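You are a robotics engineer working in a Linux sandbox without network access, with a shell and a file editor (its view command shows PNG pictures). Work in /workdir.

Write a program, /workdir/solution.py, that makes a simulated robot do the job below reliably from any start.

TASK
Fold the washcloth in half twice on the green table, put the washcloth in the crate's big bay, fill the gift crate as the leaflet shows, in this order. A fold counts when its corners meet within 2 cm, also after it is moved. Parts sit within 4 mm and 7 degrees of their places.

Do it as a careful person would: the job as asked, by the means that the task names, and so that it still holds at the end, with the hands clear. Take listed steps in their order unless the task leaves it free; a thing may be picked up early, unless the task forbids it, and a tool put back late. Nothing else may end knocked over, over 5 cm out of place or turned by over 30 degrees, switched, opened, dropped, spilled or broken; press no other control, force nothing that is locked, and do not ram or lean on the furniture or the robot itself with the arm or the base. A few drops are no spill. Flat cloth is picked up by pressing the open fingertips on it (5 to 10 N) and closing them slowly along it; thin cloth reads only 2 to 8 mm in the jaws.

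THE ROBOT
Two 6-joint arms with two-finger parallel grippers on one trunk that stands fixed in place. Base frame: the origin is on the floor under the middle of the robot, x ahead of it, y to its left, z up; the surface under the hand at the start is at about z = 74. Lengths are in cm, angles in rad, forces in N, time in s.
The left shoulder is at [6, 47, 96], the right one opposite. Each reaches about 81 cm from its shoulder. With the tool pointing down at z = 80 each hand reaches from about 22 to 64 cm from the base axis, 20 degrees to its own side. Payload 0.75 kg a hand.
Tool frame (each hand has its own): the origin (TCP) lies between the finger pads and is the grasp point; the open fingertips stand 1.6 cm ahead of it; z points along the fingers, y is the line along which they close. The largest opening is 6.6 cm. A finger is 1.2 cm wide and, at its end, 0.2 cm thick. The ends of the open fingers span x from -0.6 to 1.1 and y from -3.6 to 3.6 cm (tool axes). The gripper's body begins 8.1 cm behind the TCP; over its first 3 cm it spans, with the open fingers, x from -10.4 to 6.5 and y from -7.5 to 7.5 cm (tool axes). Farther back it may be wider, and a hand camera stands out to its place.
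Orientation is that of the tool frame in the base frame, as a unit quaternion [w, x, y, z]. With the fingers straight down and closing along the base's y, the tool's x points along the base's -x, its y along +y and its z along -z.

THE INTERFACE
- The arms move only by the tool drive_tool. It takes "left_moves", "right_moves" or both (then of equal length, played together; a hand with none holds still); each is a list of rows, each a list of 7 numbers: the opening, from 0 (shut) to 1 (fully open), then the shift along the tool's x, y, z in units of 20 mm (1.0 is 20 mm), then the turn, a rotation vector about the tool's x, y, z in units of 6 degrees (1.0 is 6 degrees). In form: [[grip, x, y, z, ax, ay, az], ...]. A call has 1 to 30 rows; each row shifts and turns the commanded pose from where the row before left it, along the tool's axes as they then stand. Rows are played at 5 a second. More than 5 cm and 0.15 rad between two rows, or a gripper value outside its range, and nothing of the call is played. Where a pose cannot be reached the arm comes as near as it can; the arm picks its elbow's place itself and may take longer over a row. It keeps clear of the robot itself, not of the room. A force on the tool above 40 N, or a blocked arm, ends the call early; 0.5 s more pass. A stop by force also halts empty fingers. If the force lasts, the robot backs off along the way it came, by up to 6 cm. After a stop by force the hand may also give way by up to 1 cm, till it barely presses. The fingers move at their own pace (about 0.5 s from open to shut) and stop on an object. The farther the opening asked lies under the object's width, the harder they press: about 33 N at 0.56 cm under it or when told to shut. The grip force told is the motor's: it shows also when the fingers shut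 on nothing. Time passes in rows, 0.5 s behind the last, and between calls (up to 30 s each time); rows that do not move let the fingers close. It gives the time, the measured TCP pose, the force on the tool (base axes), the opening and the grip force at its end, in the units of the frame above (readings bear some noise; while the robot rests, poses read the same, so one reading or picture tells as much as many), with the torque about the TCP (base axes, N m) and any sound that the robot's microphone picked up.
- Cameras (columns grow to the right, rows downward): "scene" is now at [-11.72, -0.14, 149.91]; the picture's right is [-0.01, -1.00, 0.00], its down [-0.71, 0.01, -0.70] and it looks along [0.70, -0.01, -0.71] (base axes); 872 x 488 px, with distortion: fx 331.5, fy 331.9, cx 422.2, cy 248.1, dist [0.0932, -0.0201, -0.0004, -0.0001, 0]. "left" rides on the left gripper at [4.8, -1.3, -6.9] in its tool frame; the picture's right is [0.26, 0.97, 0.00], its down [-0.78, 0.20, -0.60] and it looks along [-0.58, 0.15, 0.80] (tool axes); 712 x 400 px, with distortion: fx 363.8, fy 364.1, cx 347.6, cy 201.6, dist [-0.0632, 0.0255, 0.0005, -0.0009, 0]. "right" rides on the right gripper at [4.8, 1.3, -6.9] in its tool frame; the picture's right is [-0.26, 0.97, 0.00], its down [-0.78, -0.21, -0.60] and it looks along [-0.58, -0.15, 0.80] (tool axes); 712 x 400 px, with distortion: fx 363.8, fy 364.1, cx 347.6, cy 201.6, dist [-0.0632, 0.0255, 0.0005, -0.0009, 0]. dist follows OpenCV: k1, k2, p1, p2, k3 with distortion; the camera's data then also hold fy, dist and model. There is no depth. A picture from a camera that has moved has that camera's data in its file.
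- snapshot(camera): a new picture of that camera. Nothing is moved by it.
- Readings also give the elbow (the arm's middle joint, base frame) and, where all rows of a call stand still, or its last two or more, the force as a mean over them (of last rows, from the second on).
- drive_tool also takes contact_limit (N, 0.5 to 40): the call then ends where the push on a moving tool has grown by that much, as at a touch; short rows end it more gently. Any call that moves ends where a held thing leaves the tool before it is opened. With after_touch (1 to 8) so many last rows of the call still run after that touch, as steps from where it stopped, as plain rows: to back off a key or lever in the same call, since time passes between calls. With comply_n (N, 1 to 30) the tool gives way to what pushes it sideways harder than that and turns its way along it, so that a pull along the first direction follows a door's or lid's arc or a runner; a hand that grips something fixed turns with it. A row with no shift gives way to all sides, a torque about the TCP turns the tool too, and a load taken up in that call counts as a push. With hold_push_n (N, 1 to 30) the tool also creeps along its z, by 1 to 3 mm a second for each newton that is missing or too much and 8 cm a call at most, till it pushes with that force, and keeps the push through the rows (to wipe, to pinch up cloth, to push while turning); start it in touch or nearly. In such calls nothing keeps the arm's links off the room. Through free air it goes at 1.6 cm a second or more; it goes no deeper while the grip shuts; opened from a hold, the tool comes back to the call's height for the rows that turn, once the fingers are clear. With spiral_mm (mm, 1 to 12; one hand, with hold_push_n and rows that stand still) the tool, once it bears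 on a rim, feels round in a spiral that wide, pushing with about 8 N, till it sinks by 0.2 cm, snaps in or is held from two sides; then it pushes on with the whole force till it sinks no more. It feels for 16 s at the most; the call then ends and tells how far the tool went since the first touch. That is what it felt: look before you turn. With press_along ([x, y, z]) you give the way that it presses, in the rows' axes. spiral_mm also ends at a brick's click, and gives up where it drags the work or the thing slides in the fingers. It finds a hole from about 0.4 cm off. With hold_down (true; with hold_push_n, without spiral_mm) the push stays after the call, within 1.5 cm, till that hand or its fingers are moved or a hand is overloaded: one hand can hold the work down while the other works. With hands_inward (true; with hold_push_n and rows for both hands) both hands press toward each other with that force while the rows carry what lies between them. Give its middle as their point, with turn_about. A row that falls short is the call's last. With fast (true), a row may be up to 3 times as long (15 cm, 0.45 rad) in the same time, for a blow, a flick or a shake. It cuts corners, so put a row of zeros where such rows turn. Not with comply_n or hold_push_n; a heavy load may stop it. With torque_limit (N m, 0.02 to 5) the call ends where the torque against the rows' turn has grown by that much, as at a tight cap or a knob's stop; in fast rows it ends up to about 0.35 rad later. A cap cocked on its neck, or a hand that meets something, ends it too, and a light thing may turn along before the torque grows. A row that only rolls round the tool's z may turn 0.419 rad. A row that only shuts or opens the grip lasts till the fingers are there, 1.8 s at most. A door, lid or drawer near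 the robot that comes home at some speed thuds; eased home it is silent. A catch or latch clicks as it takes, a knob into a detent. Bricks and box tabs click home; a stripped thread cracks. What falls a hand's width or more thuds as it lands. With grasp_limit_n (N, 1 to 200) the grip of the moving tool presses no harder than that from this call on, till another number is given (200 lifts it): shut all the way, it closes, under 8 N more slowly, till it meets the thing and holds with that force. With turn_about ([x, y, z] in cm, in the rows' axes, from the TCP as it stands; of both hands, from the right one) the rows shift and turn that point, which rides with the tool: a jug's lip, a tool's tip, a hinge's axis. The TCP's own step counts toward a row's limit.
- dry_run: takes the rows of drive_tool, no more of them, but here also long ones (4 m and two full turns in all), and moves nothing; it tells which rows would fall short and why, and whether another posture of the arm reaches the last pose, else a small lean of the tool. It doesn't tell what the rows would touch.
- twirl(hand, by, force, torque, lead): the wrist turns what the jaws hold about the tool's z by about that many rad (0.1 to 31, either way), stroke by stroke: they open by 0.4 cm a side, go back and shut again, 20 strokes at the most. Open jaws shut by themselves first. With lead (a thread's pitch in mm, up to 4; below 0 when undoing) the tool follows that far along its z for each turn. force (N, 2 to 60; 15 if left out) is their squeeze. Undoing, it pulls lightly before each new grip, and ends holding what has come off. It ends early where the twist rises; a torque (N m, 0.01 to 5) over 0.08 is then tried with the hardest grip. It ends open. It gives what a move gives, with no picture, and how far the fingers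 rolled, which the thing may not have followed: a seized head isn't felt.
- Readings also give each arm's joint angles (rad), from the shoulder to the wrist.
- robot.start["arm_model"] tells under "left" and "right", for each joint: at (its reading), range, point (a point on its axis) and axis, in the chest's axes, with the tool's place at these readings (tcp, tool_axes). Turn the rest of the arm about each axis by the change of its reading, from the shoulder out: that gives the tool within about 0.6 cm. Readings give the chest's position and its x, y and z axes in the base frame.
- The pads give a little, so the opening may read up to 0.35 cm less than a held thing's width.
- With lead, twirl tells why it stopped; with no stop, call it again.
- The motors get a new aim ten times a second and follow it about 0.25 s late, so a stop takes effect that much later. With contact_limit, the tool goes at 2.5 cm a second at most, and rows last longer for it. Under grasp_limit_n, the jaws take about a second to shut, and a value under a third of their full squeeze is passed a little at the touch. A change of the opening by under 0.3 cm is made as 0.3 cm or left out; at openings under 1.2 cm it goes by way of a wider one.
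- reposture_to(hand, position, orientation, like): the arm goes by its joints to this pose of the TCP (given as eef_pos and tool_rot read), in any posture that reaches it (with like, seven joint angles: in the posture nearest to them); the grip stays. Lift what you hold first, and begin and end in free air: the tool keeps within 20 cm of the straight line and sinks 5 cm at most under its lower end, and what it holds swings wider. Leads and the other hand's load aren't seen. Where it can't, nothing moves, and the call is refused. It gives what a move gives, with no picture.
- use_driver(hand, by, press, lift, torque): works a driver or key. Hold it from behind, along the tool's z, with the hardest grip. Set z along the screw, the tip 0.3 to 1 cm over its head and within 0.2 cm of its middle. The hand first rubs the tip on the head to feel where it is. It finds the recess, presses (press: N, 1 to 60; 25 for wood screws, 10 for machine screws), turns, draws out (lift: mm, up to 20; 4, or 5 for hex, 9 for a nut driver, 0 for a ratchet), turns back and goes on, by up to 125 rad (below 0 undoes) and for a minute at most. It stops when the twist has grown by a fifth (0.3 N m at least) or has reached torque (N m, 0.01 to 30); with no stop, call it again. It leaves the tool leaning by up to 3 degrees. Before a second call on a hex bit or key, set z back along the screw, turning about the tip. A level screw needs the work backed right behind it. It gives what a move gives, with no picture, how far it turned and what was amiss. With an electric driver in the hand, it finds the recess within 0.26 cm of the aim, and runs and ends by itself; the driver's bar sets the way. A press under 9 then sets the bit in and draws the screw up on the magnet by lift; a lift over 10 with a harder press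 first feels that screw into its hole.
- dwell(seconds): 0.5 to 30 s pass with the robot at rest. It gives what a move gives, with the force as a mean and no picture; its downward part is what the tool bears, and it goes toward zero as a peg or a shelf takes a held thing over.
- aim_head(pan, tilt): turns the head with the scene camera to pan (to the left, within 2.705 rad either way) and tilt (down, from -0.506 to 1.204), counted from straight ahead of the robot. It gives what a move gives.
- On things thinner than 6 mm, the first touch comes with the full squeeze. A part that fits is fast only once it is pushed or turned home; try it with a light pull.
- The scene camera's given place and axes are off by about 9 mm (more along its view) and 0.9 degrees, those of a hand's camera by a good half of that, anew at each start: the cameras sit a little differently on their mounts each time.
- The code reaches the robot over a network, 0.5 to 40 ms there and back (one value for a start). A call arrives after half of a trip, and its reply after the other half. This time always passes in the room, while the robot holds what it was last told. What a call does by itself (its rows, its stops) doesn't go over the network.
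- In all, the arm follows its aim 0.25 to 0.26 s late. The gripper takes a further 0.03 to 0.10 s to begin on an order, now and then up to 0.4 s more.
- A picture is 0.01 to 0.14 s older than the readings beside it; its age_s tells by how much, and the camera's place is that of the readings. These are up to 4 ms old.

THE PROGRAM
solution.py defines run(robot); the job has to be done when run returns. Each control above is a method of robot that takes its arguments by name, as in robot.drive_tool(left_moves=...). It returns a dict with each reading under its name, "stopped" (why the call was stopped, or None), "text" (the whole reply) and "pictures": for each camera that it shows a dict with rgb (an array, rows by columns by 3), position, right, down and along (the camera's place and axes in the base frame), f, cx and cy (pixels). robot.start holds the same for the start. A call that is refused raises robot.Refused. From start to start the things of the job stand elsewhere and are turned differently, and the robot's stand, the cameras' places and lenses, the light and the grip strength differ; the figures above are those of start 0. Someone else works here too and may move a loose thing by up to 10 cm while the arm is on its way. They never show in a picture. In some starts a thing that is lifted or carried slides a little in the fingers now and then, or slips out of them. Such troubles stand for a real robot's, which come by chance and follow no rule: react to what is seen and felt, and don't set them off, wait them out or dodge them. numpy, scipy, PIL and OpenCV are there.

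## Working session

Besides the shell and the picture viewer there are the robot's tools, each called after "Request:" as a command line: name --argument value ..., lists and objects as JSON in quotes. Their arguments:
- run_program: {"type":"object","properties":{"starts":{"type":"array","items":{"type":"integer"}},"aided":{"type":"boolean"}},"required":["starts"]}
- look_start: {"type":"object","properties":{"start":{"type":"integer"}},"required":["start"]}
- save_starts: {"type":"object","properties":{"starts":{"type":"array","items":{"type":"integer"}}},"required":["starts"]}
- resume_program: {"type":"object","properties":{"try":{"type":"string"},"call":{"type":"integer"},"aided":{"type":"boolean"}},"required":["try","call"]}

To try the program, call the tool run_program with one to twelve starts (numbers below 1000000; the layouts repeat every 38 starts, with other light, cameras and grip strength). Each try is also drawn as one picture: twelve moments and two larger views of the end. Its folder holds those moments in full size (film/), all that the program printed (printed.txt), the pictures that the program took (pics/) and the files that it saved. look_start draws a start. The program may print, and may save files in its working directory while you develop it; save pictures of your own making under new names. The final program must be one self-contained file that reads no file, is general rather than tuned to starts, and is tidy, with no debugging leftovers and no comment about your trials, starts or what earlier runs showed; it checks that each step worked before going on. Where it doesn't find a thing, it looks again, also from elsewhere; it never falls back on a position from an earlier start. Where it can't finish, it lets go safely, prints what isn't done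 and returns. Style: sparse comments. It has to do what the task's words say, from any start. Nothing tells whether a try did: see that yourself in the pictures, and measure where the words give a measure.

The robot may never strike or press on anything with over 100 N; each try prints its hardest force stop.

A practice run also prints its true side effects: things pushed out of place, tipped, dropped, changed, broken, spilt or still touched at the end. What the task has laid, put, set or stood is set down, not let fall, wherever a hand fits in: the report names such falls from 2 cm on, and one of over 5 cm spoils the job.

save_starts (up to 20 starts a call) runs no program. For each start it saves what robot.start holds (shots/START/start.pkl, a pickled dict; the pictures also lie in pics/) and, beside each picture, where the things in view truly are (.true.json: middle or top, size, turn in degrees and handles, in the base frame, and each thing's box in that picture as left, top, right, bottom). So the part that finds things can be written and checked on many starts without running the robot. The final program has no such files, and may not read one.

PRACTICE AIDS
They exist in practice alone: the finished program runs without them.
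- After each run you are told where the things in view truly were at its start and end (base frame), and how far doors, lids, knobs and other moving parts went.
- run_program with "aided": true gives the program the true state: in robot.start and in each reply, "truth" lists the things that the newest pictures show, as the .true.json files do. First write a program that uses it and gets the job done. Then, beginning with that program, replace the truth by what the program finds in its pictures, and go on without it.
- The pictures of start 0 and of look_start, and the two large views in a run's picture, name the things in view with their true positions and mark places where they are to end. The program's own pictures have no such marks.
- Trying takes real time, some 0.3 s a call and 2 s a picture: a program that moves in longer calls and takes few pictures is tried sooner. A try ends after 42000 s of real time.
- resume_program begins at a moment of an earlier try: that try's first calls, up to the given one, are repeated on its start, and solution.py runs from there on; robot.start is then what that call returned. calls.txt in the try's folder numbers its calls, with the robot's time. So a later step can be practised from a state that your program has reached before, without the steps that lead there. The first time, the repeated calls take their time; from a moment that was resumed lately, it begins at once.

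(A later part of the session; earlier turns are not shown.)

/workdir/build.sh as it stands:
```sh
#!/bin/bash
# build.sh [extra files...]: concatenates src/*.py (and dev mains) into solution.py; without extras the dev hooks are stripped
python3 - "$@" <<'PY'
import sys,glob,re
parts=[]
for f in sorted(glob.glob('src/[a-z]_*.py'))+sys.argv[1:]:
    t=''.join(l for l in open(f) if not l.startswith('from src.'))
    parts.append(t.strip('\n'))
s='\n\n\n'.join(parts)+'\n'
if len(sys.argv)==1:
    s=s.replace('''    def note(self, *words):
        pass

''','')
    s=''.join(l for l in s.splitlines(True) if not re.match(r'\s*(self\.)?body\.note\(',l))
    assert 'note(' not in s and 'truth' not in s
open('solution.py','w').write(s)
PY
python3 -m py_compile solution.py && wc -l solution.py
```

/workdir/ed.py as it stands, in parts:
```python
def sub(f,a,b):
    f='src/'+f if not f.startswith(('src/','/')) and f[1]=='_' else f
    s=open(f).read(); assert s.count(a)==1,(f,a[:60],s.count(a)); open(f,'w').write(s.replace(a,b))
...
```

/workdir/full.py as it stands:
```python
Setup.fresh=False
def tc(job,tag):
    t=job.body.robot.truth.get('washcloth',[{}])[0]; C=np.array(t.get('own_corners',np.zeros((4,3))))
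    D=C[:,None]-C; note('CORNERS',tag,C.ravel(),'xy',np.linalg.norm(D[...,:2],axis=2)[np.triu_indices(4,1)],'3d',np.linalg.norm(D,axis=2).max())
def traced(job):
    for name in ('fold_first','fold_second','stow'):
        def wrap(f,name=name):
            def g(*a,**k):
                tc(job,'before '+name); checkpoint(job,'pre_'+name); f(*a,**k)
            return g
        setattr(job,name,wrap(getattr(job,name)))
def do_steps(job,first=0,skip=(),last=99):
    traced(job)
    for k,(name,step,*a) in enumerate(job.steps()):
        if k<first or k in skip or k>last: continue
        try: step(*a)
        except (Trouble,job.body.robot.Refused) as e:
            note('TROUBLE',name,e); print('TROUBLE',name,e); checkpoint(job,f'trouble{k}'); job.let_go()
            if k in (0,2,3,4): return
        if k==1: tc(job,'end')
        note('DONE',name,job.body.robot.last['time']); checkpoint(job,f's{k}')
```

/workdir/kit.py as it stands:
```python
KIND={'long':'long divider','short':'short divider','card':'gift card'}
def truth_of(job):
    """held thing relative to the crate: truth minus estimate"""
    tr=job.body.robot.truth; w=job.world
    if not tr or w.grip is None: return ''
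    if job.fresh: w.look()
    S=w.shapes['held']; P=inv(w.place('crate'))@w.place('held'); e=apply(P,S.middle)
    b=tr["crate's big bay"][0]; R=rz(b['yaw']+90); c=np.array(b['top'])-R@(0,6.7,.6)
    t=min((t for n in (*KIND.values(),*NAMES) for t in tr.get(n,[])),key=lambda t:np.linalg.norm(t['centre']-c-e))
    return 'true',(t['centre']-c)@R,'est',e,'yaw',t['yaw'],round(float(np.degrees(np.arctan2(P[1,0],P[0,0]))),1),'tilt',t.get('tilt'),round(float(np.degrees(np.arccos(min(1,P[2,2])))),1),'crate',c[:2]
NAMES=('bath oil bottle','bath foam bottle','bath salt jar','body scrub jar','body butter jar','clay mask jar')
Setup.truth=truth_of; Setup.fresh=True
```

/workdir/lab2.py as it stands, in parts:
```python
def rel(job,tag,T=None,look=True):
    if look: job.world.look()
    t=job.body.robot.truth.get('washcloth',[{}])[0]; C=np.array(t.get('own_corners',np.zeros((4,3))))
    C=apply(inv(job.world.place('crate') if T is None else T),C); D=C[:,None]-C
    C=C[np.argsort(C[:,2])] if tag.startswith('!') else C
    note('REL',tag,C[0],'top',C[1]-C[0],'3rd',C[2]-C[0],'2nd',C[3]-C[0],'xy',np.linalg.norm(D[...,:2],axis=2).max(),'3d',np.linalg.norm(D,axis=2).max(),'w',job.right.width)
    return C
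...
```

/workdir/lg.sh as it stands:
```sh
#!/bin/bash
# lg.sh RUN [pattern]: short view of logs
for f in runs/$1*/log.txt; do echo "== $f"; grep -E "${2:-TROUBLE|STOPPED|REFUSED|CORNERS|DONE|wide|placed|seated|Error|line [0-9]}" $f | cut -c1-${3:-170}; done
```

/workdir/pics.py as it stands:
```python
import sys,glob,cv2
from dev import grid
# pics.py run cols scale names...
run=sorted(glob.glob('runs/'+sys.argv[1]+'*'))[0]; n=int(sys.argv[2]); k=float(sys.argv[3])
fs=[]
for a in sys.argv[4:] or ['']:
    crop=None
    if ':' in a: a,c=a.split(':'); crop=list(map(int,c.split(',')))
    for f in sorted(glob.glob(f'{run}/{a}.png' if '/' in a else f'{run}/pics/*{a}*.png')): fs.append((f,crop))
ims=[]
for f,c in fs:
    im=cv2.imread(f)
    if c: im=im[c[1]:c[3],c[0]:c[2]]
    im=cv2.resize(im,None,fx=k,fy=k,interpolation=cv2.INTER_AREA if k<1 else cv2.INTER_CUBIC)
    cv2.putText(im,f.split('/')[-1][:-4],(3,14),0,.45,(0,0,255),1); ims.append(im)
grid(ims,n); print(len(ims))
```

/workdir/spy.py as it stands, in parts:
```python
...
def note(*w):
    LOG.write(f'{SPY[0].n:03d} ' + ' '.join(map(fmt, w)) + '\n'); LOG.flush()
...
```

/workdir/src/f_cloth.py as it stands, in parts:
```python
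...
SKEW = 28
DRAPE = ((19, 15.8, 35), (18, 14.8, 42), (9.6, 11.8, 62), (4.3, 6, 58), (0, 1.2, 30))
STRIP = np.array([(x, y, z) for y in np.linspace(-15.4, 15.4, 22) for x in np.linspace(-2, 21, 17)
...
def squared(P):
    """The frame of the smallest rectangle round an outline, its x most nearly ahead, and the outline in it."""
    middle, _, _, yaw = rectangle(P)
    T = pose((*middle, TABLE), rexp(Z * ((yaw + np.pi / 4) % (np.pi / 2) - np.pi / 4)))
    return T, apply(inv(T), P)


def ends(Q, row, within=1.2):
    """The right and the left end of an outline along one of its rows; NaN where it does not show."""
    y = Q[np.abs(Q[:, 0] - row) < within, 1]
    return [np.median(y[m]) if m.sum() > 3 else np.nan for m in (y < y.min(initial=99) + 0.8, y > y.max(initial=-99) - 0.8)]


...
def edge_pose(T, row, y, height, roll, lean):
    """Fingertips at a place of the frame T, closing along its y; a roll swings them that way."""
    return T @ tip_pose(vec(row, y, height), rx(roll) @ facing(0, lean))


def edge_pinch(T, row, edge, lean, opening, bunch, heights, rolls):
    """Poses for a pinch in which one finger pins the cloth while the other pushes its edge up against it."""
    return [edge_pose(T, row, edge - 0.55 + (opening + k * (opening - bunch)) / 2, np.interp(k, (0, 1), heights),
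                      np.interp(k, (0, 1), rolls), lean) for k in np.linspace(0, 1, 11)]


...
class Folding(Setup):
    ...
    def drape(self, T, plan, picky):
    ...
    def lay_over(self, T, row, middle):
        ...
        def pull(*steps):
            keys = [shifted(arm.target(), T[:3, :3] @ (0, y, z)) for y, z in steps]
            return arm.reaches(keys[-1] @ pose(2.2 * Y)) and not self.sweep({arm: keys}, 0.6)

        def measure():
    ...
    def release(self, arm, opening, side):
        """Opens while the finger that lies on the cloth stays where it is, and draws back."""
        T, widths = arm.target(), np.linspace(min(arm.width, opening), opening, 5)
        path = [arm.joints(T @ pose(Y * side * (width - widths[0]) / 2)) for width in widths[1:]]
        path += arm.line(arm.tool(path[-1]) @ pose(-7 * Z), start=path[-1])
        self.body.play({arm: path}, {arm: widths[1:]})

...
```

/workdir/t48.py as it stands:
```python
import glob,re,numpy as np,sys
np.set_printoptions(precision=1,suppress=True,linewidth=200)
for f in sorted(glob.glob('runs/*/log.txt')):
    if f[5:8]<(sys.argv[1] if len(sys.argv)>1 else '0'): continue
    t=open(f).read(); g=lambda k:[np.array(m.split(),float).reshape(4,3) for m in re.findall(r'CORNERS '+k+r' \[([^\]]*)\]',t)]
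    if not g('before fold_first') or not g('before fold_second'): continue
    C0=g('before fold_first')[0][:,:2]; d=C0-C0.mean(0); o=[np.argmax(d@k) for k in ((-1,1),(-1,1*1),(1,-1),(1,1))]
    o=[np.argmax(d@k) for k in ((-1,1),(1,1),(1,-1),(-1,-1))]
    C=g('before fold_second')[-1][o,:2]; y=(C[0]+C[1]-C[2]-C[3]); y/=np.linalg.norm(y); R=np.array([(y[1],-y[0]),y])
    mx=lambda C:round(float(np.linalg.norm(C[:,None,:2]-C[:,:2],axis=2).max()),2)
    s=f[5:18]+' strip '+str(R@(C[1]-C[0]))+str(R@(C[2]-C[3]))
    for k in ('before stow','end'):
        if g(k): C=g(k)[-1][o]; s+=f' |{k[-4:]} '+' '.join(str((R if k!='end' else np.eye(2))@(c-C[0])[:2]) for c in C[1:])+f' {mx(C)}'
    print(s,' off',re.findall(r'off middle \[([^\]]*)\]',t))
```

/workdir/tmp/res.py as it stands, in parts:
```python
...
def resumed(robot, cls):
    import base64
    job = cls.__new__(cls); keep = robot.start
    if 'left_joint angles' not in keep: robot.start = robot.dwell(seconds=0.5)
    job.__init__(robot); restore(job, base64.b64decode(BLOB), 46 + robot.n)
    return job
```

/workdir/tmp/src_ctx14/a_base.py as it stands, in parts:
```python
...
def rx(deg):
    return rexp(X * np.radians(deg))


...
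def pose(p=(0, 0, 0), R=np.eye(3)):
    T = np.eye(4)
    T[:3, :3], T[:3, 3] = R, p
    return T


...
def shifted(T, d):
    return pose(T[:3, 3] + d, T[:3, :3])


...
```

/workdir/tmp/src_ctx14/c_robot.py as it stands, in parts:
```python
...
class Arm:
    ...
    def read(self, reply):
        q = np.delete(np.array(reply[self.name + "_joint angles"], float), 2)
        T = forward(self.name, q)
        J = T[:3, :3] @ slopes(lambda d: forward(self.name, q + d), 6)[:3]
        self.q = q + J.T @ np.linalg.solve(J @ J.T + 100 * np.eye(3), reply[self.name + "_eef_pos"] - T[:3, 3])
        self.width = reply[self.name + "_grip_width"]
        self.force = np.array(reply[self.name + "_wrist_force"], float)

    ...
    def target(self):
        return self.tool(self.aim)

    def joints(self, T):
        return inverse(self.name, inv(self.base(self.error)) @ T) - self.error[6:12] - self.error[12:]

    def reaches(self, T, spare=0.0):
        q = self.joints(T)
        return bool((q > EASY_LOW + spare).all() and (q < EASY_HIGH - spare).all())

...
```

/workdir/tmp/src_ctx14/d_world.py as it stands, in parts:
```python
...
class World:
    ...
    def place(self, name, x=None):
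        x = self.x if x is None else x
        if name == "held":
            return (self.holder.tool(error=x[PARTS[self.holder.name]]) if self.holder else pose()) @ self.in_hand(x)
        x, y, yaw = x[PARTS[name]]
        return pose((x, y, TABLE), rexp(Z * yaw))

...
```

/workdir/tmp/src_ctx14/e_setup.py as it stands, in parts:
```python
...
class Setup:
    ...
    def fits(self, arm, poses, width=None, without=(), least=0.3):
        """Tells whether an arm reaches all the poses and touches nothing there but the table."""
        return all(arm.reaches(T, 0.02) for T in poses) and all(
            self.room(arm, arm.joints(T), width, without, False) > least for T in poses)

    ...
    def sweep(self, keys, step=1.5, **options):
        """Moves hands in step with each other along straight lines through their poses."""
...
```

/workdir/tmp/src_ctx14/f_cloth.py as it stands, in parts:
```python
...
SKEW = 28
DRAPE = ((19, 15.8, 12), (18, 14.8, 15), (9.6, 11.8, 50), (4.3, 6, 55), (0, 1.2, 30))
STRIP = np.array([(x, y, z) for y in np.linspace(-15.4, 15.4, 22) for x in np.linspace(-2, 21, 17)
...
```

Request:
run_program --starts '[52,45,60,71,47,53]' --aided true

```text
start 52: the program ran to its end; ended at 134 s after 86 calls; force stops 0; side effects: none; picture: runs/088_start52/film.png
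truly, at the start (base frame, cm): washcloth middle [40.6, 7.0, 74.4], its own corners [[26.1, 22.1, 74.3], [25.3, -7.4, 74.3], [54.6, -7.9, 74.4], [55.9, 21.0, 74.3]], 100% lying open; green table top [65.5, -3.0, 74.0], turned -90.0 degrees; crate's big bay top [38.3, -23.3, 74.6], turned -90.0 degrees; long divider middle [38.8, 35.3, 76.5], turned -59.0 degrees; short divider middle [33.3, 35.7, 76.5], turned -59.0 degrees; short divider middle [29.4, 33.4, 76.5], turned -59.0 degrees; gift card middle [36.8, 25.7, 77.2], turned -59.0 degrees; bath oil bottle middle [58.4, -38.6, 78.9], turned 176.0 degrees; bath foam bottle middle [59.2, -47.2, 78.9], turned 171.0 degrees; bath salt jar middle [64.5, -13.5, 77.7], turned -125.0 degrees; body scrub jar middle [62.3, -23.5, 77.7], turned 150.0 degrees; body butter jar middle [53.4, -20.8, 77.2], turned -75.0 degrees; clay mask jar middle [71.8, -46.3, 77.2], turned -25.0 degrees; gift crate middle [38.0, -30.0, 76.6], turned -90.0 degrees; divider rack middle [34.9, 33.0, 74.7], turned -59.0 degrees
truly, at the end (base frame, cm): washcloth middle [40.1, -20.6, 76.0], its own corners [[46.4, -13.8, 75.8], [46.1, -14.5, 78.5], [46.6, -13.8, 78.4], [46.8, -13.8, 77.7]], 24% lying open; green table top [65.5, -3.0, 74.0], turned -90.0 degrees; crate's big bay top [38.3, -23.3, 74.6], turned -90.0 degrees; long divider middle [38.8, 35.3, 76.5], turned -59.0 degrees; short divider middle [33.3, 35.7, 76.5], turned -59.0 degrees; short divider middle [29.4, 33.4, 76.5], turned -59.0 degrees; gift card middle [36.8, 25.7, 77.2], turned -59.0 degrees; bath oil bottle middle [58.4, -38.6, 78.9], turned 176.0 degrees; bath foam bottle middle [59.2, -47.2, 78.9], turned 171.0 degrees; bath salt jar middle [64.5, -13.5, 77.7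], turned -125.0 degrees; body scrub jar middle [62.3, -23.5, 77.7], turned 150.0 degrees; body butter jar middle [53.4, -20.8, 77.2], turned -75.0 degrees; clay mask jar middle [71.8, -46.3, 77.2], turned -25.0 degrees; divider rack middle [34.9, 33.0, 74.7], turned -59.0 degrees; gift crate middle [38.0, -30.0, 76.6], turned -90.0 degrees

start 45: the program ran to its end; ended at 142 s after 87 calls; force stops 0; side effects: none; picture: runs/088_start45/film.png
truly, at the start (base frame, cm): washcloth middle [44.1, 5.8, 74.4], its own corners [[30.1, 21.3, 74.3], [28.4, -8.0, 74.3], [57.6, -9.6, 74.4], [59.8, 19.3, 74.3]], 99% lying open; green table top [65.5, -3.0, 74.0], turned -90.0 degrees; crate's big bay top [38.3, -23.3, 74.6], turned -90.0 degrees; long divider middle [42.9, 42.4, 76.5], turned -65.0 degrees; short divider middle [37.5, 43.5, 76.5], turned -65.0 degrees; short divider middle [33.4, 41.6, 76.5], turned -65.0 degrees; gift card middle [39.8, 33.1, 77.2], turned -65.0 degrees; bath oil bottle middle [61.0, -46.8, 78.9], turned -49.0 degrees; bath foam bottle middle [70.5, -36.5, 78.9], turned 21.0 degrees; bath salt jar middle [56.7, -24.8, 77.7], turned 173.0 degrees; body scrub jar middle [59.0, -14.4, 77.7], turned -98.0 degrees; body butter jar middle [57.5, -37.6, 77.2], turned 106.0 degrees; clay mask jar middle [66.8, -24.6, 77.2], turned 41.0 degrees; divider rack middle [38.8, 40.6, 74.7], turned -65.0 degrees; lane divider middle [61.0, -80.5, 76.9], turned -90.0 degrees; lane divider middle [61.0, -85.5, 76.9], turned -90.0 degrees
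truly, at the end (base frame, cm): washcloth middle [40.5, -21.5, 75.9], its own corners [[46.4, -14.4, 74.9], [47.2, -15.1, 76.9], [47.1, -13.8, 76.0], [47.1, -14.0, 75.5]], 25% lying open; green table top [65.5, -3.0, 74.0], turned -90.0 degrees; crate's big bay top [38.3, -23.3, 74.6], turned -90.0 degrees; long divider middle [42.9, 42.4, 76.5], turned -65.0 degrees; short divider middle [37.5, 43.5, 76.5], turned -65.0 degrees; short divider middle [33.4, 41.6, 76.5], turned -65.0 degrees; gift card middle [39.8, 33.1, 77.2], turned -65.0 degrees; bath oil bottle middle [61.0, -46.8, 78.9], turned -49.0 degrees; bath foam bottle middle [70.5, -36.5, 78.9], turned 21.0 degrees; bath salt jar middle [56.7, -24.8, 77.7], turned 173.0 degrees; body scrub jar middle [59.0, -14.4, 77.7], turned -98.0 degrees; body butter jar middle [57.5, -37.6, 77.2], turned 106.0 degrees; clay mask jar middle [66.8, -24.6, 77.2], turned 41.0 degrees; divider rack middle [38.8, 40.6, 74.7], turned -65.0 degrees; gift crate middle [38.0, -30.0, 76.6], turned -90.0 degrees

start 60: the program ran to its end; ended at 140 s after 85 calls; force stops 0; side effects: none; picture: runs/088_start60/film.png
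truly, at the start (base frame, cm): washcloth middle [49.3, -3.7, 74.4], its own corners [[34.2, 10.8, 74.3], [34.6, -18.6, 74.3], [63.9, -17.9, 74.4], [64.0, 11.0, 74.3]], 99% lying open; green table top [65.5, -13.0, 74.0], turned -90.0 degrees; crate's big bay top [38.3, -33.3, 74.6], turned -90.0 degrees; long divider middle [36.4, 27.9, 76.5], turned -101.0 degrees; short divider middle [32.6, 31.8, 76.5], turned -101.0 degrees; short divider middle [28.2, 32.7, 76.5], turned -101.0 degrees; gift card middle [28.5, 22.0, 77.2], turned -101.0 degrees; bath oil bottle middle [59.9, -41.3, 78.9], turned 122.0 degrees; bath foam bottle middle [54.7, -24.3, 78.9], turned -126.0 degrees; bath salt jar middle [61.3, -50.5, 77.7], turned 163.0 degrees; body scrub jar middle [72.2, -50.0, 77.7], turned 180.0 degrees; body butter jar middle [62.5, -30.7, 77.2], turned 4.0 degrees; clay mask jar middle [73.9, -35.3, 77.2], turned -101.0 degrees; divider rack middle [32.0, 28.7, 74.7], turned -101.0 degrees
truly, at the end (base frame, cm): washcloth middle [40.4, -31.0, 75.9], its own corners [[46.5, -23.8, 75.4], [47.5, -25.2, 77.0], [47.3, -23.8, 76.9], [47.1, -23.8, 76.3]], 25% lying open; green table top [65.5, -13.0, 74.0], turned -90.0 degrees; crate's big bay top [38.3, -33.3, 74.6], turned -90.0 degrees; long divider middle [36.4, 27.9, 76.5], turned -101.0 degrees; short divider middle [32.6, 31.8, 76.5], turned -101.0 degrees; short divider middle [28.2, 32.7, 76.5], turned -101.0 degrees; gift card middle [28.5, 22.0, 77.2], turned -101.0 degrees; bath oil bottle middle [59.9, -41.3, 78.9], turned 122.0 degrees; bath foam bottle middle [54.7, -24.3, 78.9], turned -126.0 degrees; bath salt jar middle [61.3, -50.5, 77.7], turned 163.0 degrees; body scrub jar middle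 [72.2, -50.0, 77.7], turned 180.0 degrees; body butter jar middle [62.5, -30.7, 77.2], turned 4.0 degrees; clay mask jar middle [73.9, -35.3, 77.2], turned -101.0 degrees; gift crate middle [38.0, -40.0, 76.6], turned -90.0 degrees; divider rack middle [32.0, 28.7, 74.7], turned -101.0 degrees

start 71: the program ran to its end; ended at 143 s after 95 calls; force stops 0; side effects: none; picture: runs/088_start71/film.png
truly, at the start (base frame, cm): washcloth middle [47.9, 0.6, 74.4], its own corners [[34.6, 16.3, 75.9], [31.7, -12.7, 74.3], [60.9, -15.2, 74.4], [64.0, 13.6, 74.3]], 99% lying open; green table top [70.5, -8.0, 74.0], turned -90.0 degrees; crate's big bay top [43.3, -28.3, 74.6], turned -90.0 degrees; long divider middle [42.7, 27.0, 76.5], turned -85.0 degrees; short divider middle [37.9, 29.8, 76.5], turned -85.0 degrees; short divider middle [33.5, 29.4, 76.5], turned -85.0 degrees; gift card middle [36.7, 19.2, 77.2], turned -85.0 degrees; bath oil bottle middle [76.4, -52.7, 78.9], turned -46.0 degrees; bath foam bottle middle [62.2, -45.5, 78.9], turned -86.0 degrees; bath salt jar middle [75.2, -39.9, 77.7], turned -126.0 degrees; body scrub jar middle [65.9, -33.8, 77.7], turned 144.0 degrees; body butter jar middle [59.9, -22.0, 77.2], turned -65.0 degrees; clay mask jar middle [71.1, -20.1, 77.2], turned 122.0 degrees; divider rack middle [38.2, 26.6, 74.7], turned -85.0 degrees
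truly, at the end (base frame, cm): washcloth middle [45.4, -27.3, 76.0], its own corners [[52.5, -20.0, 76.0], [51.5, -21.3, 77.2], [51.8, -20.1, 77.0], [52.3, -20.6, 76.2]], 25% lying open; green table top [70.5, -8.0, 74.0], turned -90.0 degrees; crate's big bay top [43.3, -29.6, 74.6], turned -90.0 degrees; long divider middle [42.7, 27.0, 76.5], turned -85.0 degrees; short divider middle [37.9, 29.8, 76.5], turned -85.0 degrees; short divider middle [33.5, 29.4, 76.5], turned -85.0 degrees; gift card middle [36.7, 19.2, 77.2], turned -85.0 degrees; bath oil bottle middle [76.4, -52.7, 78.9], turned -46.0 degrees; bath foam bottle middle [62.2, -45.5, 78.9], turned -86.0 degrees; bath salt jar middle [75.2, -39.9, 77.7], turned -126.0 degrees; body scrub jar middle [65.9, -33.8, 77.7], turned 144.0 degrees; body butter jar middle [59.9, -22.0, 77.2], turned -65.0 degrees; clay mask jar middle [71.1, -20.1, 77.2], turned 122.0 degrees; gift crate middle [43.0, -36.3, 76.6], turned -90.0 degrees; divider rack middle [38.2, 26.6, 74.7], turned -85.0 degrees

start 47: the program ran to its end; ended at 135 s after 83 calls; force stops 0; side effects: none; picture: runs/088_start47/film.png
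truly, at the start (base frame, cm): washcloth middle [52.3, 4.4, 74.4], its own corners [[37.0, 18.7, 74.3], [37.8, -10.8, 74.3], [67.1, -9.7, 74.4], [66.8, 19.2, 74.3]], 99% lying open; green table top [65.5, -3.0, 74.0], turned -90.0 degrees; crate's big bay top [38.3, -23.3, 74.6], turned -90.0 degrees; long divider middle [36.9, 36.1, 76.5], turned -105.0 degrees; short divider middle [33.4, 40.3, 76.5], turned -105.0 degrees; short divider middle [29.0, 41.5, 76.5], turned -105.0 degrees; gift card middle [28.6, 30.8, 77.2], turned -105.0 degrees; bath oil bottle middle [73.3, -49.4, 78.9], turned 125.0 degrees; bath foam bottle middle [61.6, -18.0, 78.9], turned -129.0 degrees; bath salt jar middle [66.3, -39.7, 77.7], turned -68.0 degrees; body scrub jar middle [55.2, -39.1, 77.7], turned -110.0 degrees; body butter jar middle [55.4, -27.1, 77.2], turned -136.0 degrees; clay mask jar middle [65.3, -30.4, 77.2], turned -25.0 degrees; gift crate middle [38.0, -30.0, 76.6], turned -90.0 degrees; divider rack middle [32.5, 37.2, 74.7], turned -105.0 degrees
truly, at the end (base frame, cm): washcloth middle [40.6, -21.2, 76.0], its own corners [[46.6, -13.8, 75.8], [47.1, -14.9, 77.7], [46.7, -13.8, 77.8], [46.9, -13.8, 77.2]], 25% lying open; green table top [65.5, -3.0, 74.0], turned -90.0 degrees; crate's big bay top [38.3, -23.3, 74.6], turned -90.0 degrees; long divider middle [36.9, 36.1, 76.5], turned -105.0 degrees; short divider middle [33.4, 40.3, 76.5], turned -105.0 degrees; short divider middle [29.0, 41.5, 76.5], turned -105.0 degrees; gift card middle [28.6, 30.8, 77.2], turned -105.0 degrees; bath oil bottle middle [73.3, -49.4, 78.9], turned 125.0 degrees; bath foam bottle middle [61.6, -18.0, 78.9], turned -129.0 degrees; bath salt jar middle [66.3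, -39.7, 77.7], turned -68.0 degrees; body scrub jar middle [55.2, -39.1, 77.7], turned -110.0 degrees; body butter jar middle [55.4, -27.1, 77.2], turned -136.0 degrees; clay mask jar middle [65.3, -30.4, 77.2], turned -25.0 degrees; divider rack middle [32.5, 37.2, 74.7], turned -105.0 degrees; gift crate middle [38.0, -30.0, 76.6], turned -90.0 degrees

start 53: the program ran to its end; ended at 138 s after 88 calls; force stops 0; side effects: none; picture: runs/088_start53/film.png
truly, at the start (base frame, cm): washcloth middle [41.7, 5.4, 74.4], its own corners [[26.9, 20.2, 74.3], [26.7, -9.2, 74.3], [56.0, -9.1, 74.4], [56.7, 19.8, 74.3]], 99% lying open; green table top [65.5, -3.0, 74.0], turned -90.0 degrees; crate's big bay top [38.3, -23.3, 74.6], turned -90.0 degrees; long divider middle [36.5, 33.0, 76.5], turned -87.0 degrees; short divider middle [31.8, 36.0, 76.5], turned -87.0 degrees; short divider middle [27.3, 35.7, 76.5], turned -87.0 degrees; gift card middle [30.2, 25.5, 77.2], turned -87.0 degrees; bath oil bottle middle [70.1, -33.4, 78.9], turned 177.0 degrees; bath foam bottle middle [64.5, -51.7, 78.9], turned -120.0 degrees; bath salt jar middle [55.1, -22.5, 77.7], turned 51.0 degrees; body scrub jar middle [56.5, -43.9, 77.7], turned -79.0 degrees; body butter jar middle [66.1, -19.9, 77.2], turned 173.0 degrees; clay mask jar middle [73.6, -43.0, 77.2], turned 152.0 degrees; gift crate middle [38.0, -30.0, 76.6], turned -90.0 degrees; divider rack middle [32.0, 32.8, 74.7], turned -87.0 degrees
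truly, at the end (base frame, cm): washcloth middle [40.2, -20.6, 76.1], its own corners [[46.6, -13.8, 75.8], [46.3, -15.2, 77.9], [47.1, -14.4, 78.0], [47.1, -13.8, 78.0]], 24% lying open; green table top [65.5, -3.0, 74.0], turned -90.0 degrees; crate's big bay top [38.3, -23.3, 74.6], turned -90.0 degrees; long divider middle [36.5, 33.0, 76.5], turned -87.0 degrees; short divider middle [31.8, 36.0, 76.5], turned -87.0 degrees; short divider middle [27.3, 35.7, 76.5], turned -87.0 degrees; gift card middle [30.2, 25.5, 77.2], turned -87.0 degrees; bath oil bottle middle [70.1, -33.4, 78.9], turned 177.0 degrees; bath foam bottle middle [64.5, -51.7, 78.9], turned -120.0 degrees; bath salt jar middle [55.1, -22.5, 77.7], turned 51.0 degrees; body scrub jar middle [56.5, -43.9, 77.7], turned -79.0 degrees; body butter jar middle [66.1, -19.9, 77.2], turned 173.0 degrees; clay mask jar middle [73.6, -43.0, 77.2], turned 152.0 degrees; divider rack middle [32.0, 32.8, 74.7], turned -87.0 degrees; gift crate middle [38.0, -30.0, 76.6], turned -90.0 degrees
```

```bash
cd /workdir; python3 t48.py 088; ./lg.sh 088 "LO|trailing|lifted" 150
```

```text
088_start45/l strip [1.  0.8][0.  0.8] |stow [0.9 0.9] [0.7 0.9] [ 0.7 -0.6] 1.51 |end [0.7 0.4] [0.7 0.6] [ 0.8 -0.7] 1.3  off ['0.04 0.4 ']
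088_start47/l strip [0.7 0.8][-0.4  0.9] |stow [0.6 0.6] [0.4 0.6] [ 0.7 -1.1] 1.73 |end [0.3 0. ] [0.1 0. ] [ 0.5 -1.1] 1.21  off ['0.14 0.07']
088_start52/l strip [0.7 1.1][0.6 1.2] |stow [0.6 1.1] [0.3 1. ] [-0.4  0.2] 1.36 |end [0.4 0. ] [0.2 0. ] [-0.3 -0.7] 0.99  off ['0.04 0.15']
088_start53/l strip [0.6 1.2][0.7 1.1] |stow [0.5 1.2] [ 0.9 -0.3] [ 0.2 -1.1] 2.3 |end [0.5 0. ] [ 0.5 -0.6] [-0.3 -1.4] 1.61  off ['-0.2   0.17']
088_start60/l strip [0.7 0.8][-0.1  0.9] |stow [0.7 0.8] [0.7 0.7] [ 0.9 -0.9] 1.71 |end [0.6 0. ] [0.8 0. ] [ 1.  -1.4] 1.72  off ['0.09 0.24']
088_start71/l strip [0.4 1.2][0.3 1.3] |stow [0.4 1.2] [-0.1  1.4] [-0.3  0. ] 1.41 |end [-0.2 -0.6] [-0.7 -0.1] [-1.  -1.3] 1.64  off ['0.24 0.39']
== runs/088_start45/log.txt
033 lifted None (0.46 0.37)
050 lifted None (0.62)
054 LO tip [1.42 8.04 4.54] crease -0.57 left 15.15 true [14.52 15.32] [6.24 8.02 7.3 ] [4.55 5.71 3.5 ]
056 LO tip [1.47 8.69 4.55] crease -0.43 left 15.17 true [14.52 15.32] [6.24 8.72 7.3 ] [4.55 6.41 3.5 ]
059 LO tip [1.52 9.98 2.67] crease -0.13 left 15.42 true [14.82 15.62] [ 5.94 10.92  5.8 ] [5.05 7.52 2.6 ]
061 LO tip [ 1.64 10.4   2.76] crease 0.18 left 15.48 true [14.92 15.72] [ 6.04 11.32  6.  ] [5.14 8.02 2.6 ]
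076 lifted None (1.30)
081 trailing [ 7.8  29.62  1.3 ] 20.62
== runs/088_start47/log.txt
032 lifted None (0.45 0.38)
048 lifted None (0.61)
052 LO tip [1.75 8.04 4.94] crease -0.47 left 15.04 true [14.79 15.42] [7.3  7.72 7.3 ] [5.21 5.22 3.1 ]
055 LO tip [1.79 9.25 2.7 ] crease -0.42 left 15.04 true [14.79 15.52] [ 6.88 10.4   5.8 ] [5.96 6.36 2.6 ]
057 LO tip [ 1.85 10.08  2.65] crease 0.36 left 15.79 true [15.5  16.22] [ 6.95 11.21  5.7 ] [6.02 7.16 2.6 ]
059 LO tip [ 1.77 10.4   2.62] crease 0.62 left 15.85 true [15.6  16.22] [ 6.83 11.5   5.8 ] [5.91 7.46 2.6 ]
072 lifted None (1.24)
077 trailing [ 7.62 29.12  1.3 ] 19.49
== runs/088_start52/log.txt
032 lifted None (0.53 0.40)
050 lifted None (0.67)
054 LO tip [1.73 7.97 4.47] crease -0.30 left 15.28 true [14.52 15.54] [6.82 8.5  7.5 ] [4.59 6.17 3.  ]
057 LO tip [1.87 9.05 2.59] crease -0.22 left 15.32 true [14.62 15.64] [ 6.65 10.24  5.7 ] [4.78 6.85 2.5 ]
059 LO tip [1.84 9.86 2.66] crease 0.55 left 16.09 true [15.54 16.57] [ 6.66 11.04  5.8 ] [4.8  7.76 2.5 ]
061 LO tip [ 1.81 10.33  2.73] crease 0.69 left 16.11 true [15.55 16.67] [ 6.52 11.56  6.  ] [4.88 8.35 2.5 ]
075 lifted None (1.35)
080 trailing [ 8.33 28.45  1.3 ] 19.09
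== runs/088_start53/log.txt
033 lifted None (0.50 0.38)
050 lifted None (0.65)
054 LO tip [2.   8.03 4.62] crease -0.57 left 15.39 true [14.42 15.58] [7.15 8.14 7.6 ] [4.85 5.93 3.  ]
056 LO tip [1.98 8.59 4.54] crease -0.31 left 15.39 true [14.42 15.58] [7.2  8.74 7.5 ] [4.9  6.53 3.  ]
059 LO tip [1.98 9.9  2.67] crease -0.07 left 15.54 true [14.73 15.88] [ 6.95 10.57  5.8 ] [5.07 7.31 2.5 ]
061 LO tip [ 2.01 10.88  2.63] crease 0.78 left 16.39 true [15.74 17.  ] [ 6.94 11.67  5.8 ] [5.26 8.4  2.5 ]
062 LO tip [ 2.01 10.88  2.63] crease 0.78 left 16.39 true [15.74 17.  ] [ 6.84 11.68  5.8 ] [5.26 8.4  2.5 ]
077 lifted None (1.30)
082 trailing [ 7.36 28.71  1.3 ] 18.41
== runs/088_start60/log.txt
032 lifted None (0.51 0.38)
048 lifted None (0.64)
052 LO tip [1.77 7.87 4.63] crease -0.43 left 15.13 true [14.2  14.99] [7.31 6.49 7.1 ] [5.2  5.01 3.3 ]
055 LO tip [1.87 9.04 2.65] crease -0.41 left 15.13 true [14.2  14.99] [7.13 9.3  5.7 ] [5.71 6.   2.6 ]
057 LO tip [1.86 9.79 2.6 ] crease 0.16 left 15.66 true [14.8  15.69] [7.23 9.99 5.7 ] [5.71 6.8  2.6 ]
059 LO tip [ 1.72 10.33  2.62] crease 0.44 left 15.69 true [14.9  15.69] [ 6.93 10.6   6.  ] [5.61 7.4  2.6 ]
074 lifted None (1.28)
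079 trailing [ 8.05 29.09  1.3 ] 19.73
== runs/088_start71/log.txt
039 lifted None (0.46 0.54)
057 lifted None (0.62)
061 LO tip [1.7  7.98 4.59] crease -0.78 left 15.32 true [14.77 15.84] [6.48 7.23 7.1 ] [4.2  5.96 3.1 ]
063 LO tip [1.68 8.76 4.63] crease -0.39 left 15.32 true [14.77 15.84] [6.42 7.94 7.2 ] [4.24 6.66 3.1 ]
066 LO tip [1.79 9.96 2.62] crease -0.27 left 15.39 true [14.86 15.94] [6.42 9.74 5.5 ] [4.38 7.35 2.5 ]
068 LO tip [ 1.8  10.65  2.62] crease 0.37 left 16.02 true [15.56 16.64] [ 6.36 10.45  5.6 ] [4.52 8.05 2.5 ]
070 LO tip [ 1.6  11.33  2.75] crease 0.77 left 16.22 true [15.77 16.85] [ 6.1  11.16  5.7 ] [4.36 8.76 2.5 ]
084 lifted None (1.08)
089 trailing [ 7.5  29.63  1.3 ] 20.25
```

```bash
cd /workdir
cat > tmp/e.py <<'E'
from ed import *
f='f_cloth.py'
sub(f,'DRAPE = ((19, 15.8, 35), (18, 14.8, 42), (9.6, 11.8, 62), (4.3, 6, 58), (0, 1.2, 30))','DRAPE = ((19, 15.8, 12), (18, 14.8, 15), (9.6, 11.8, 50), (4.3, 6, 55), (0, 1.2, 30))')
sub(f,'''            keys = [shifted(arm.target(), T[:3, :3] @ (0, y, z)) for y, z in steps]
            return arm.reaches(keys[-1] @ pose(2.2 * Y)) and not self.sweep({arm: keys}, 0.6)
''','''            for roll in (0, 4, 8):
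                U = arm.target() @ pose(1.6 * Z, rx(-roll)) @ pose(-1.6 * Z)
                keys = [shifted(U, T[:3, :3] @ (0, y, z)) for y, z in steps]
                if self.fits(arm, [keys[-1] @ pose(2.2 * Y)], 1, least=0):
                    return not self.sweep({arm: keys}, 0.6)
            return False
''')
E
python3 -c "exec(open('tmp/e.py').read())"
cat >> lab2.py <<'E'
def stow4(self, pts, x=1.0, pinch_rolls=(12,28)):
    arm, world = self.right, self.world
    outline=self.outline(1.3); T, Q = squared(outline); crate=world.place('crate'); lean=5
    pinch = edge_pinch(T, 0, ends(Q, 0)[0], lean, 6.5, 1.6, (.6,.4), pinch_rolls)
    rel(self,'before',None,False)
    if not self.pinch({arm: pinch}, outline, 6.5, 1.6, 7, 0.7): return note('missed')
    rel(self,'pinched')
    for y,h,roll in pts:
        U=edge_pose(crate,x,y,h,roll,lean); note('fits',self.fits(arm,[U],1.5),arm.joints(U))
        self.sweep({arm:[U]},1.2); rel(self,f'y{y} h{h} r{roll}')
    self.release(arm, 6.4, -1); rel(self,'released')
E
cat > m40.py <<'E'
@guarded
def run(robot):
    job=resumed(robot,Job)
    stow4(job,[(22,7.3,5),(14.1,7.3,-20),(11,5.8,-28),(8,4.3,-28),(5.5,2.2,-28),(4.0,2.0,-28)])
E
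./res.sh 088_start52 pre_stow; ./build.sh spy.py tmp/res.py kit.py full.py lab2.py m40.py; grep -n "REL\|CORNERS" runs/088_start52/log.txt | cut -c1-200
```

```text
resume runs/088_start52 call 65
2437 solution.py
42:022 CORNERS before fold_first [26.1 22.1 74.3 25.3 -7.4 74.3 54.6 -7.9 74.4 55.9 21.  74.3] xy [29.51 41.38 29.82 29.3  41.75 28.93] 3d 41.75
62:040 CORNERS before fold_second [47.3 21.2 74.3 52.  -8.3 74.4 52.4 -7.  74.9 47.8 22.4 74.8] xy [29.87 28.66  1.3   1.36 30.99 29.76] 3d 30.99
87:065 CORNERS before stow [49.3 14.1 74.3 48.9 14.2 76.2 49.4 15.1 75.4 49.7 15.3 74.8] xy [0.41 1.   1.26 1.03 1.36 0.36] 3d 1.95
93:082 REL held [ 8.2  16.31  1.8 ] top [-0.5 -0.7  2.6] 3rd [0.2 0.  2.6] 2nd [0.4 0.  1.9] xy 1.14 3d 2.74 w 1.31
109:086 CORNERS end [ 46.4 -13.8  75.8  46.1 -14.5  78.5  46.6 -13.8  78.4  46.8 -13.8  77.7] xy [0.76 0.2  0.4  0.86 0.99 0.2 ] 3d 2.81
112:086 REL end [ 8.2  16.31  1.8 ] top [-0.3 -0.7  2.7] 3rd [0.2 0.  2.6] 2nd [0.4 0.  1.9] xy 0.99 3d 2.81 w 6.40
```

Request:
resume_program --try "088_start52" --call 65 --aided true

```text
start 52: the program ran to its end; ended at 135 s after 27 calls; force stops 0; side effects: none; picture: runs/089_start52/film.png
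truly, at the start (base frame, cm): washcloth middle [40.6, 7.0, 74.4], its own corners [[26.1, 22.1, 74.3], [25.3, -7.4, 74.3], [54.6, -7.9, 74.4], [55.9, 21.0, 74.3]], 100% lying open; green table top [65.5, -3.0, 74.0], turned -90.0 degrees; crate's big bay top [38.3, -23.3, 74.6], turned -90.0 degrees; long divider middle [38.8, 35.3, 76.5], turned -59.0 degrees; short divider middle [33.3, 35.7, 76.5], turned -59.0 degrees; short divider middle [29.4, 33.4, 76.5], turned -59.0 degrees; gift card middle [36.8, 25.7, 77.2], turned -59.0 degrees; bath oil bottle middle [58.4, -38.6, 78.9], turned 176.0 degrees; bath foam bottle middle [59.2, -47.2, 78.9], turned 171.0 degrees; bath salt jar middle [64.5, -13.5, 77.7], turned -125.0 degrees; body scrub jar middle [62.3, -23.5, 77.7], turned 150.0 degrees; body butter jar middle [53.4, -20.8, 77.2], turned -75.0 degrees; clay mask jar middle [71.8, -46.3, 77.2], turned -25.0 degrees; gift crate middle [38.0, -30.0, 76.6], turned -90.0 degrees; divider rack middle [34.9, 33.0, 74.7], turned -59.0 degrees
truly, at the end (base frame, cm): washcloth middle [38.7, -21.4, 76.1], its own corners [[45.8, -13.8, 77.3], [43.1, -15.3, 77.5], [43.6, -14.3, 77.7], [43.4, -14.3, 77.0]], 24% lying open; green table top [65.5, -3.0, 74.0], turned -90.0 degrees; crate's big bay top [38.3, -23.3, 74.6], turned -90.0 degrees; long divider middle [38.8, 35.3, 76.5], turned -59.0 degrees; short divider middle [33.3, 35.7, 76.5], turned -59.0 degrees; short divider middle [29.4, 33.4, 76.5], turned -59.0 degrees; gift card middle [36.8, 25.7, 77.2], turned -59.0 degrees; bath oil bottle middle [58.4, -38.6, 78.9], turned 176.0 degrees; bath foam bottle middle [59.2, -47.2, 78.9], turned 171.0 degrees; bath salt jar middle [64.5, -13.5, 77.7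], turned -125.0 degrees; body scrub jar middle [62.3, -23.5, 77.7], turned 150.0 degrees; body butter jar middle [53.4, -20.8, 77.2], turned -75.0 degrees; clay mask jar middle [71.8, -46.3, 77.2], turned -25.0 degrees; gift crate middle [38.0, -30.0, 76.6], turned -90.0 degrees; divider rack middle [34.9, 33.0, 74.7], turned -59.0 degrees
```

```bash
cd /workdir && cat runs/089_start52/log.txt | cut -c1-170; python3 pics.py 089_start52 3 2.5 scene:380,180,620,340
```

```text
066 REL before [11.1 44.2  0.3] top [-0.4  0.1  1.9] 3rd [0.1 1.  1.1] 2nd [0.4 1.2 0.5] xy 1.36 3d 1.95 w 4.98
075 pinch None (([-1.43  1.18  0.33] 1.35))
077 lifted None (1.27)
078 REL pinched [10.  45.7  0.3] top [-0.4 -0.3  1.9] 3rd [-0.   1.   1.1] 2nd [0.3 1.2 0.5] xy 1.66 3d 2.17 w 1.27
078 fits True [ 0.89  0.62  1.45 -0.05  0.94  0.9 ]
080 REL y22 h7.3 r5 [ 7.  29.4  0.3] top [-0.5 -0.5  1.7] 3rd [-0.2  0.4  1.2] 2nd [0.1 0.5 0.6] xy 1.17 3d 1.84 w 1.22
080 fits True [ 0.9   0.67  1.4  -0.33  1.29  1.01]
082 REL y14.1 h7.3 r-20 [ 6.8 24.2  0.4] top [-2.  -2.2  2.5] 3rd [-2.3 -1.5  1. ] 2nd [-2.1 -1.5  0.4] xy 2.97 3d 3.88 w 1.16
082 fits True [ 0.9   0.71  1.43 -0.41  1.34  1.03]
084 REL y11 h5.8 r-28 [ 7.9 20.2  1.8] top [-1.7 -0.9  5.8] 3rd [-2.3  0.2  4.8] 2nd [-2.4  0.5  3.9] xy 2.45 3d 6.11 w 1.16
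084 fits True [ 0.86  0.68  1.56 -0.44  1.24  1.04]
086 REL y8 h4.3 r-28 [ 8.2 16.2  4.2] top [-1.6 -1.   1.6] 3rd [-1.4 -0.6  0.9] 2nd [-2.2 -0.3  0. ] xy 2.22 3d 2.47 w 1.16
086 fits True [ 0.82  0.67  1.65 -0.47  1.15  1.05]
088 REL y5.5 h2.2 r-28 [ 7.9 16.3  4. ] top [-2.3 -1.1  0.7] 3rd [-1.6 -0.6  0.6] 2nd [-2.2 -0.4 -0.2] xy 2.55 3d 2.64 w 1.16
088 fits True [ 0.8   0.65  1.7  -0.48  1.11  1.05]
090 REL y4.0 h2.0 r-28 [ 7.6 16.3  3.3] top [-2.9 -1.2  0.5] 3rd [-2.1 -0.5  0.5] 2nd [-2.3 -0.6 -0.3] xy 3.14 3d 3.18 w 1.18
092 REL released [ 7.6 16.3  3.3] top [-2.7 -1.5  0.2] 3rd [-2.2 -0.5  0.4] 2nd [-2.4 -0.5 -0.3] xy 3.09 3d 3.10 w 6.38
11
```

View /workdir/tmp/m.png

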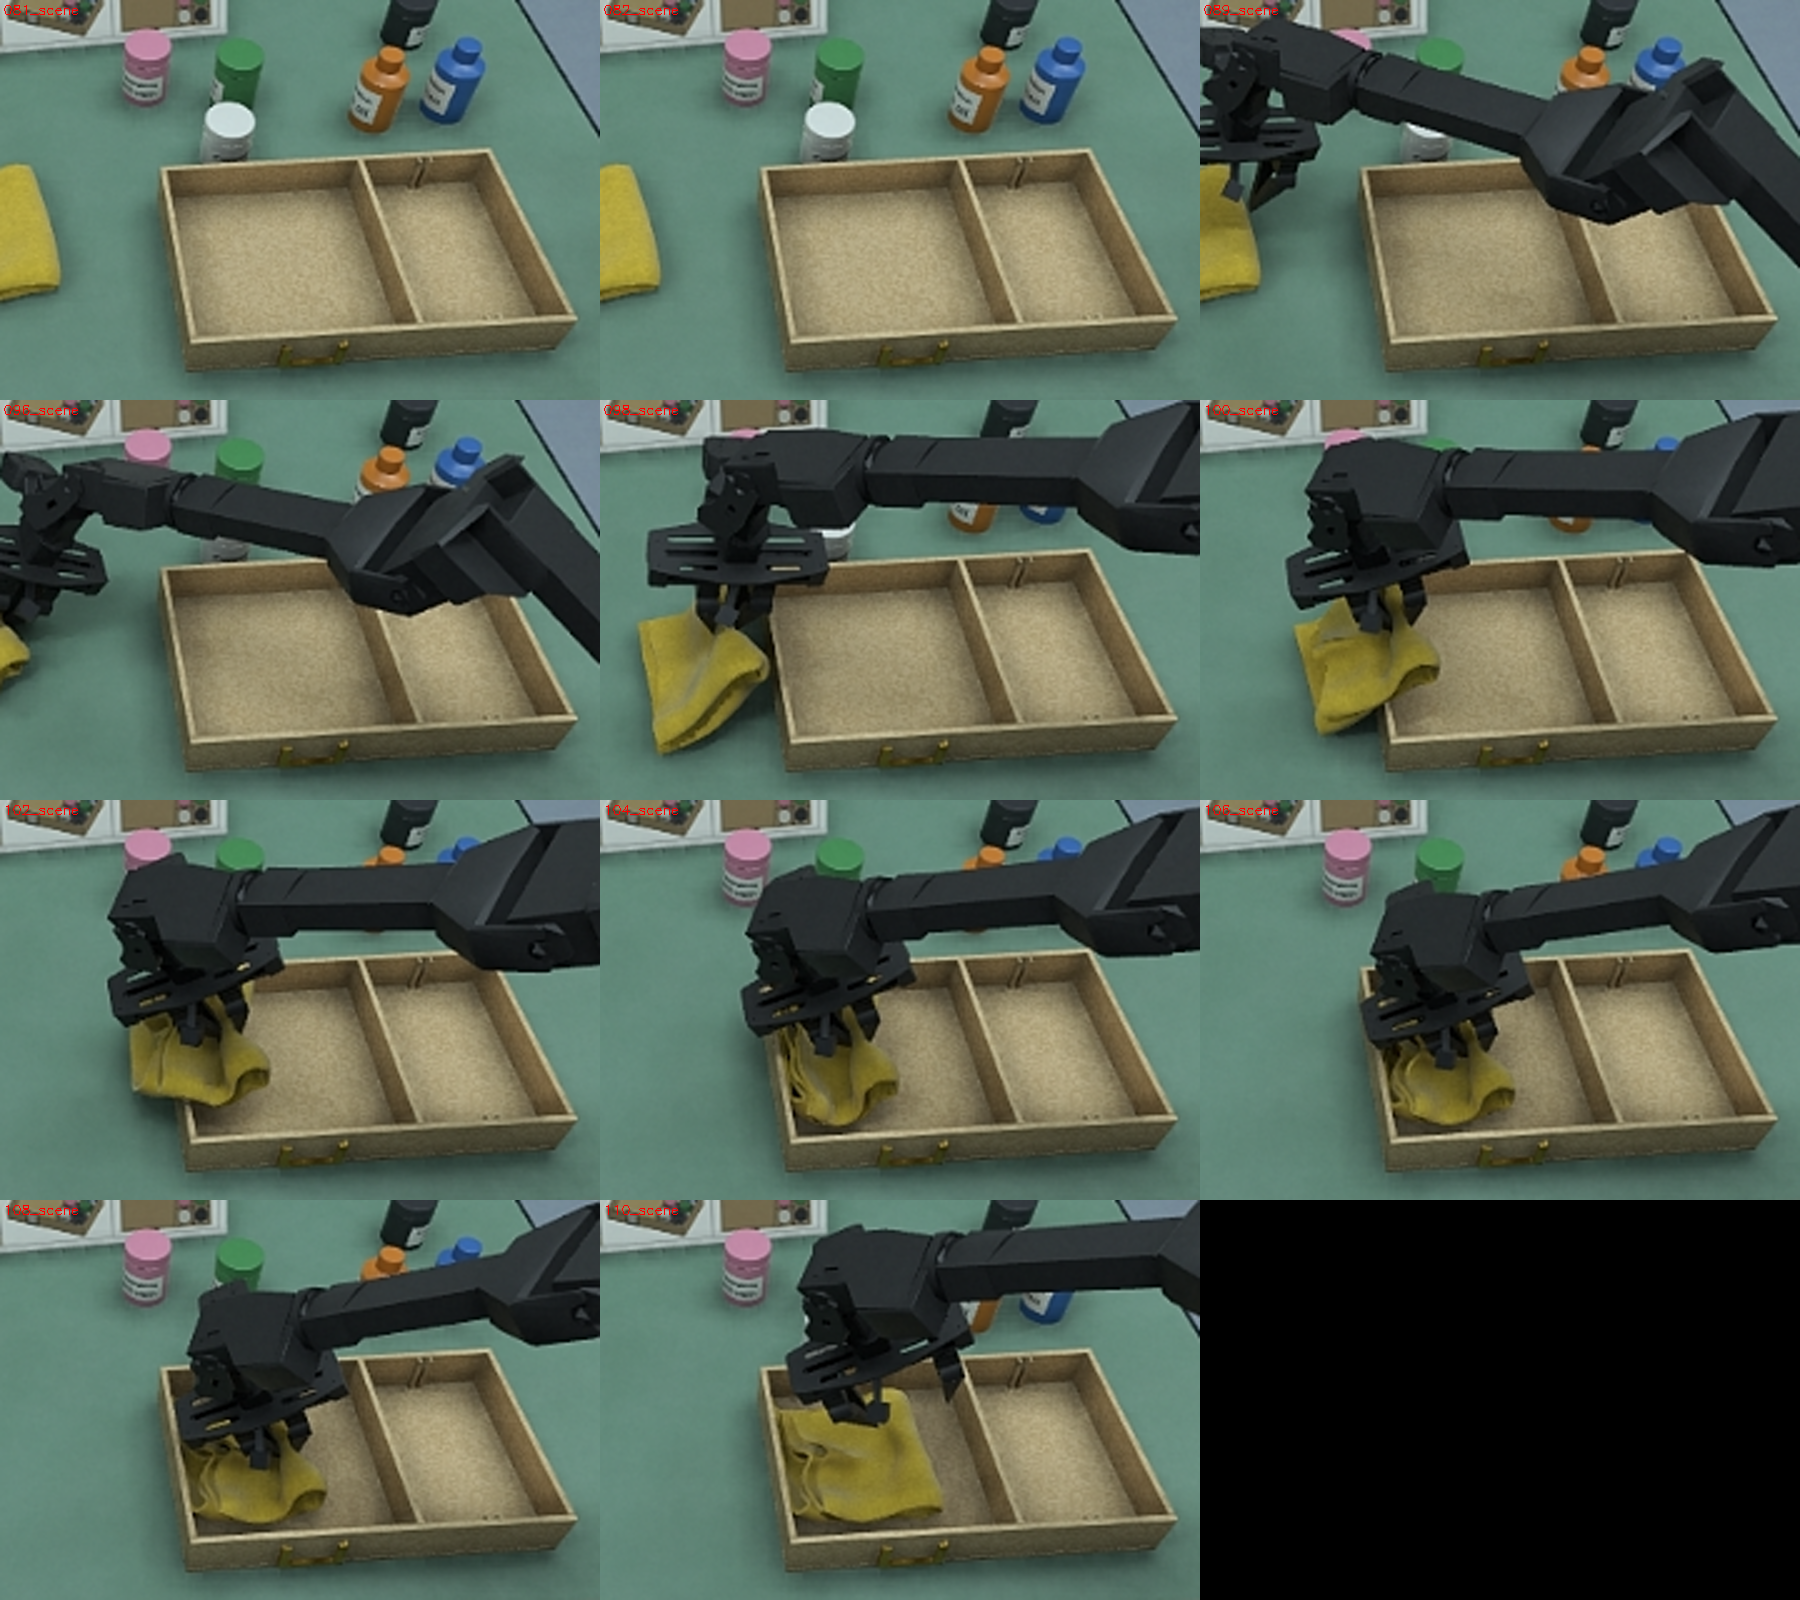

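```bash
cd /workdir && cat > m40.py <<'E'
@guarded
def run(robot):
    job=resumed(robot,Job)
    stow4(job,[(22,6.8,30),(14.1,6.8,30),(11,5.8,30),(8,4.3,25),(6,2.2,15),(5,1.9,5),(4,1.9,-10)])
E
./build.sh spy.py tmp/res.py kit.py full.py lab2.py m40.py
```

```text
2437 solution.py
```

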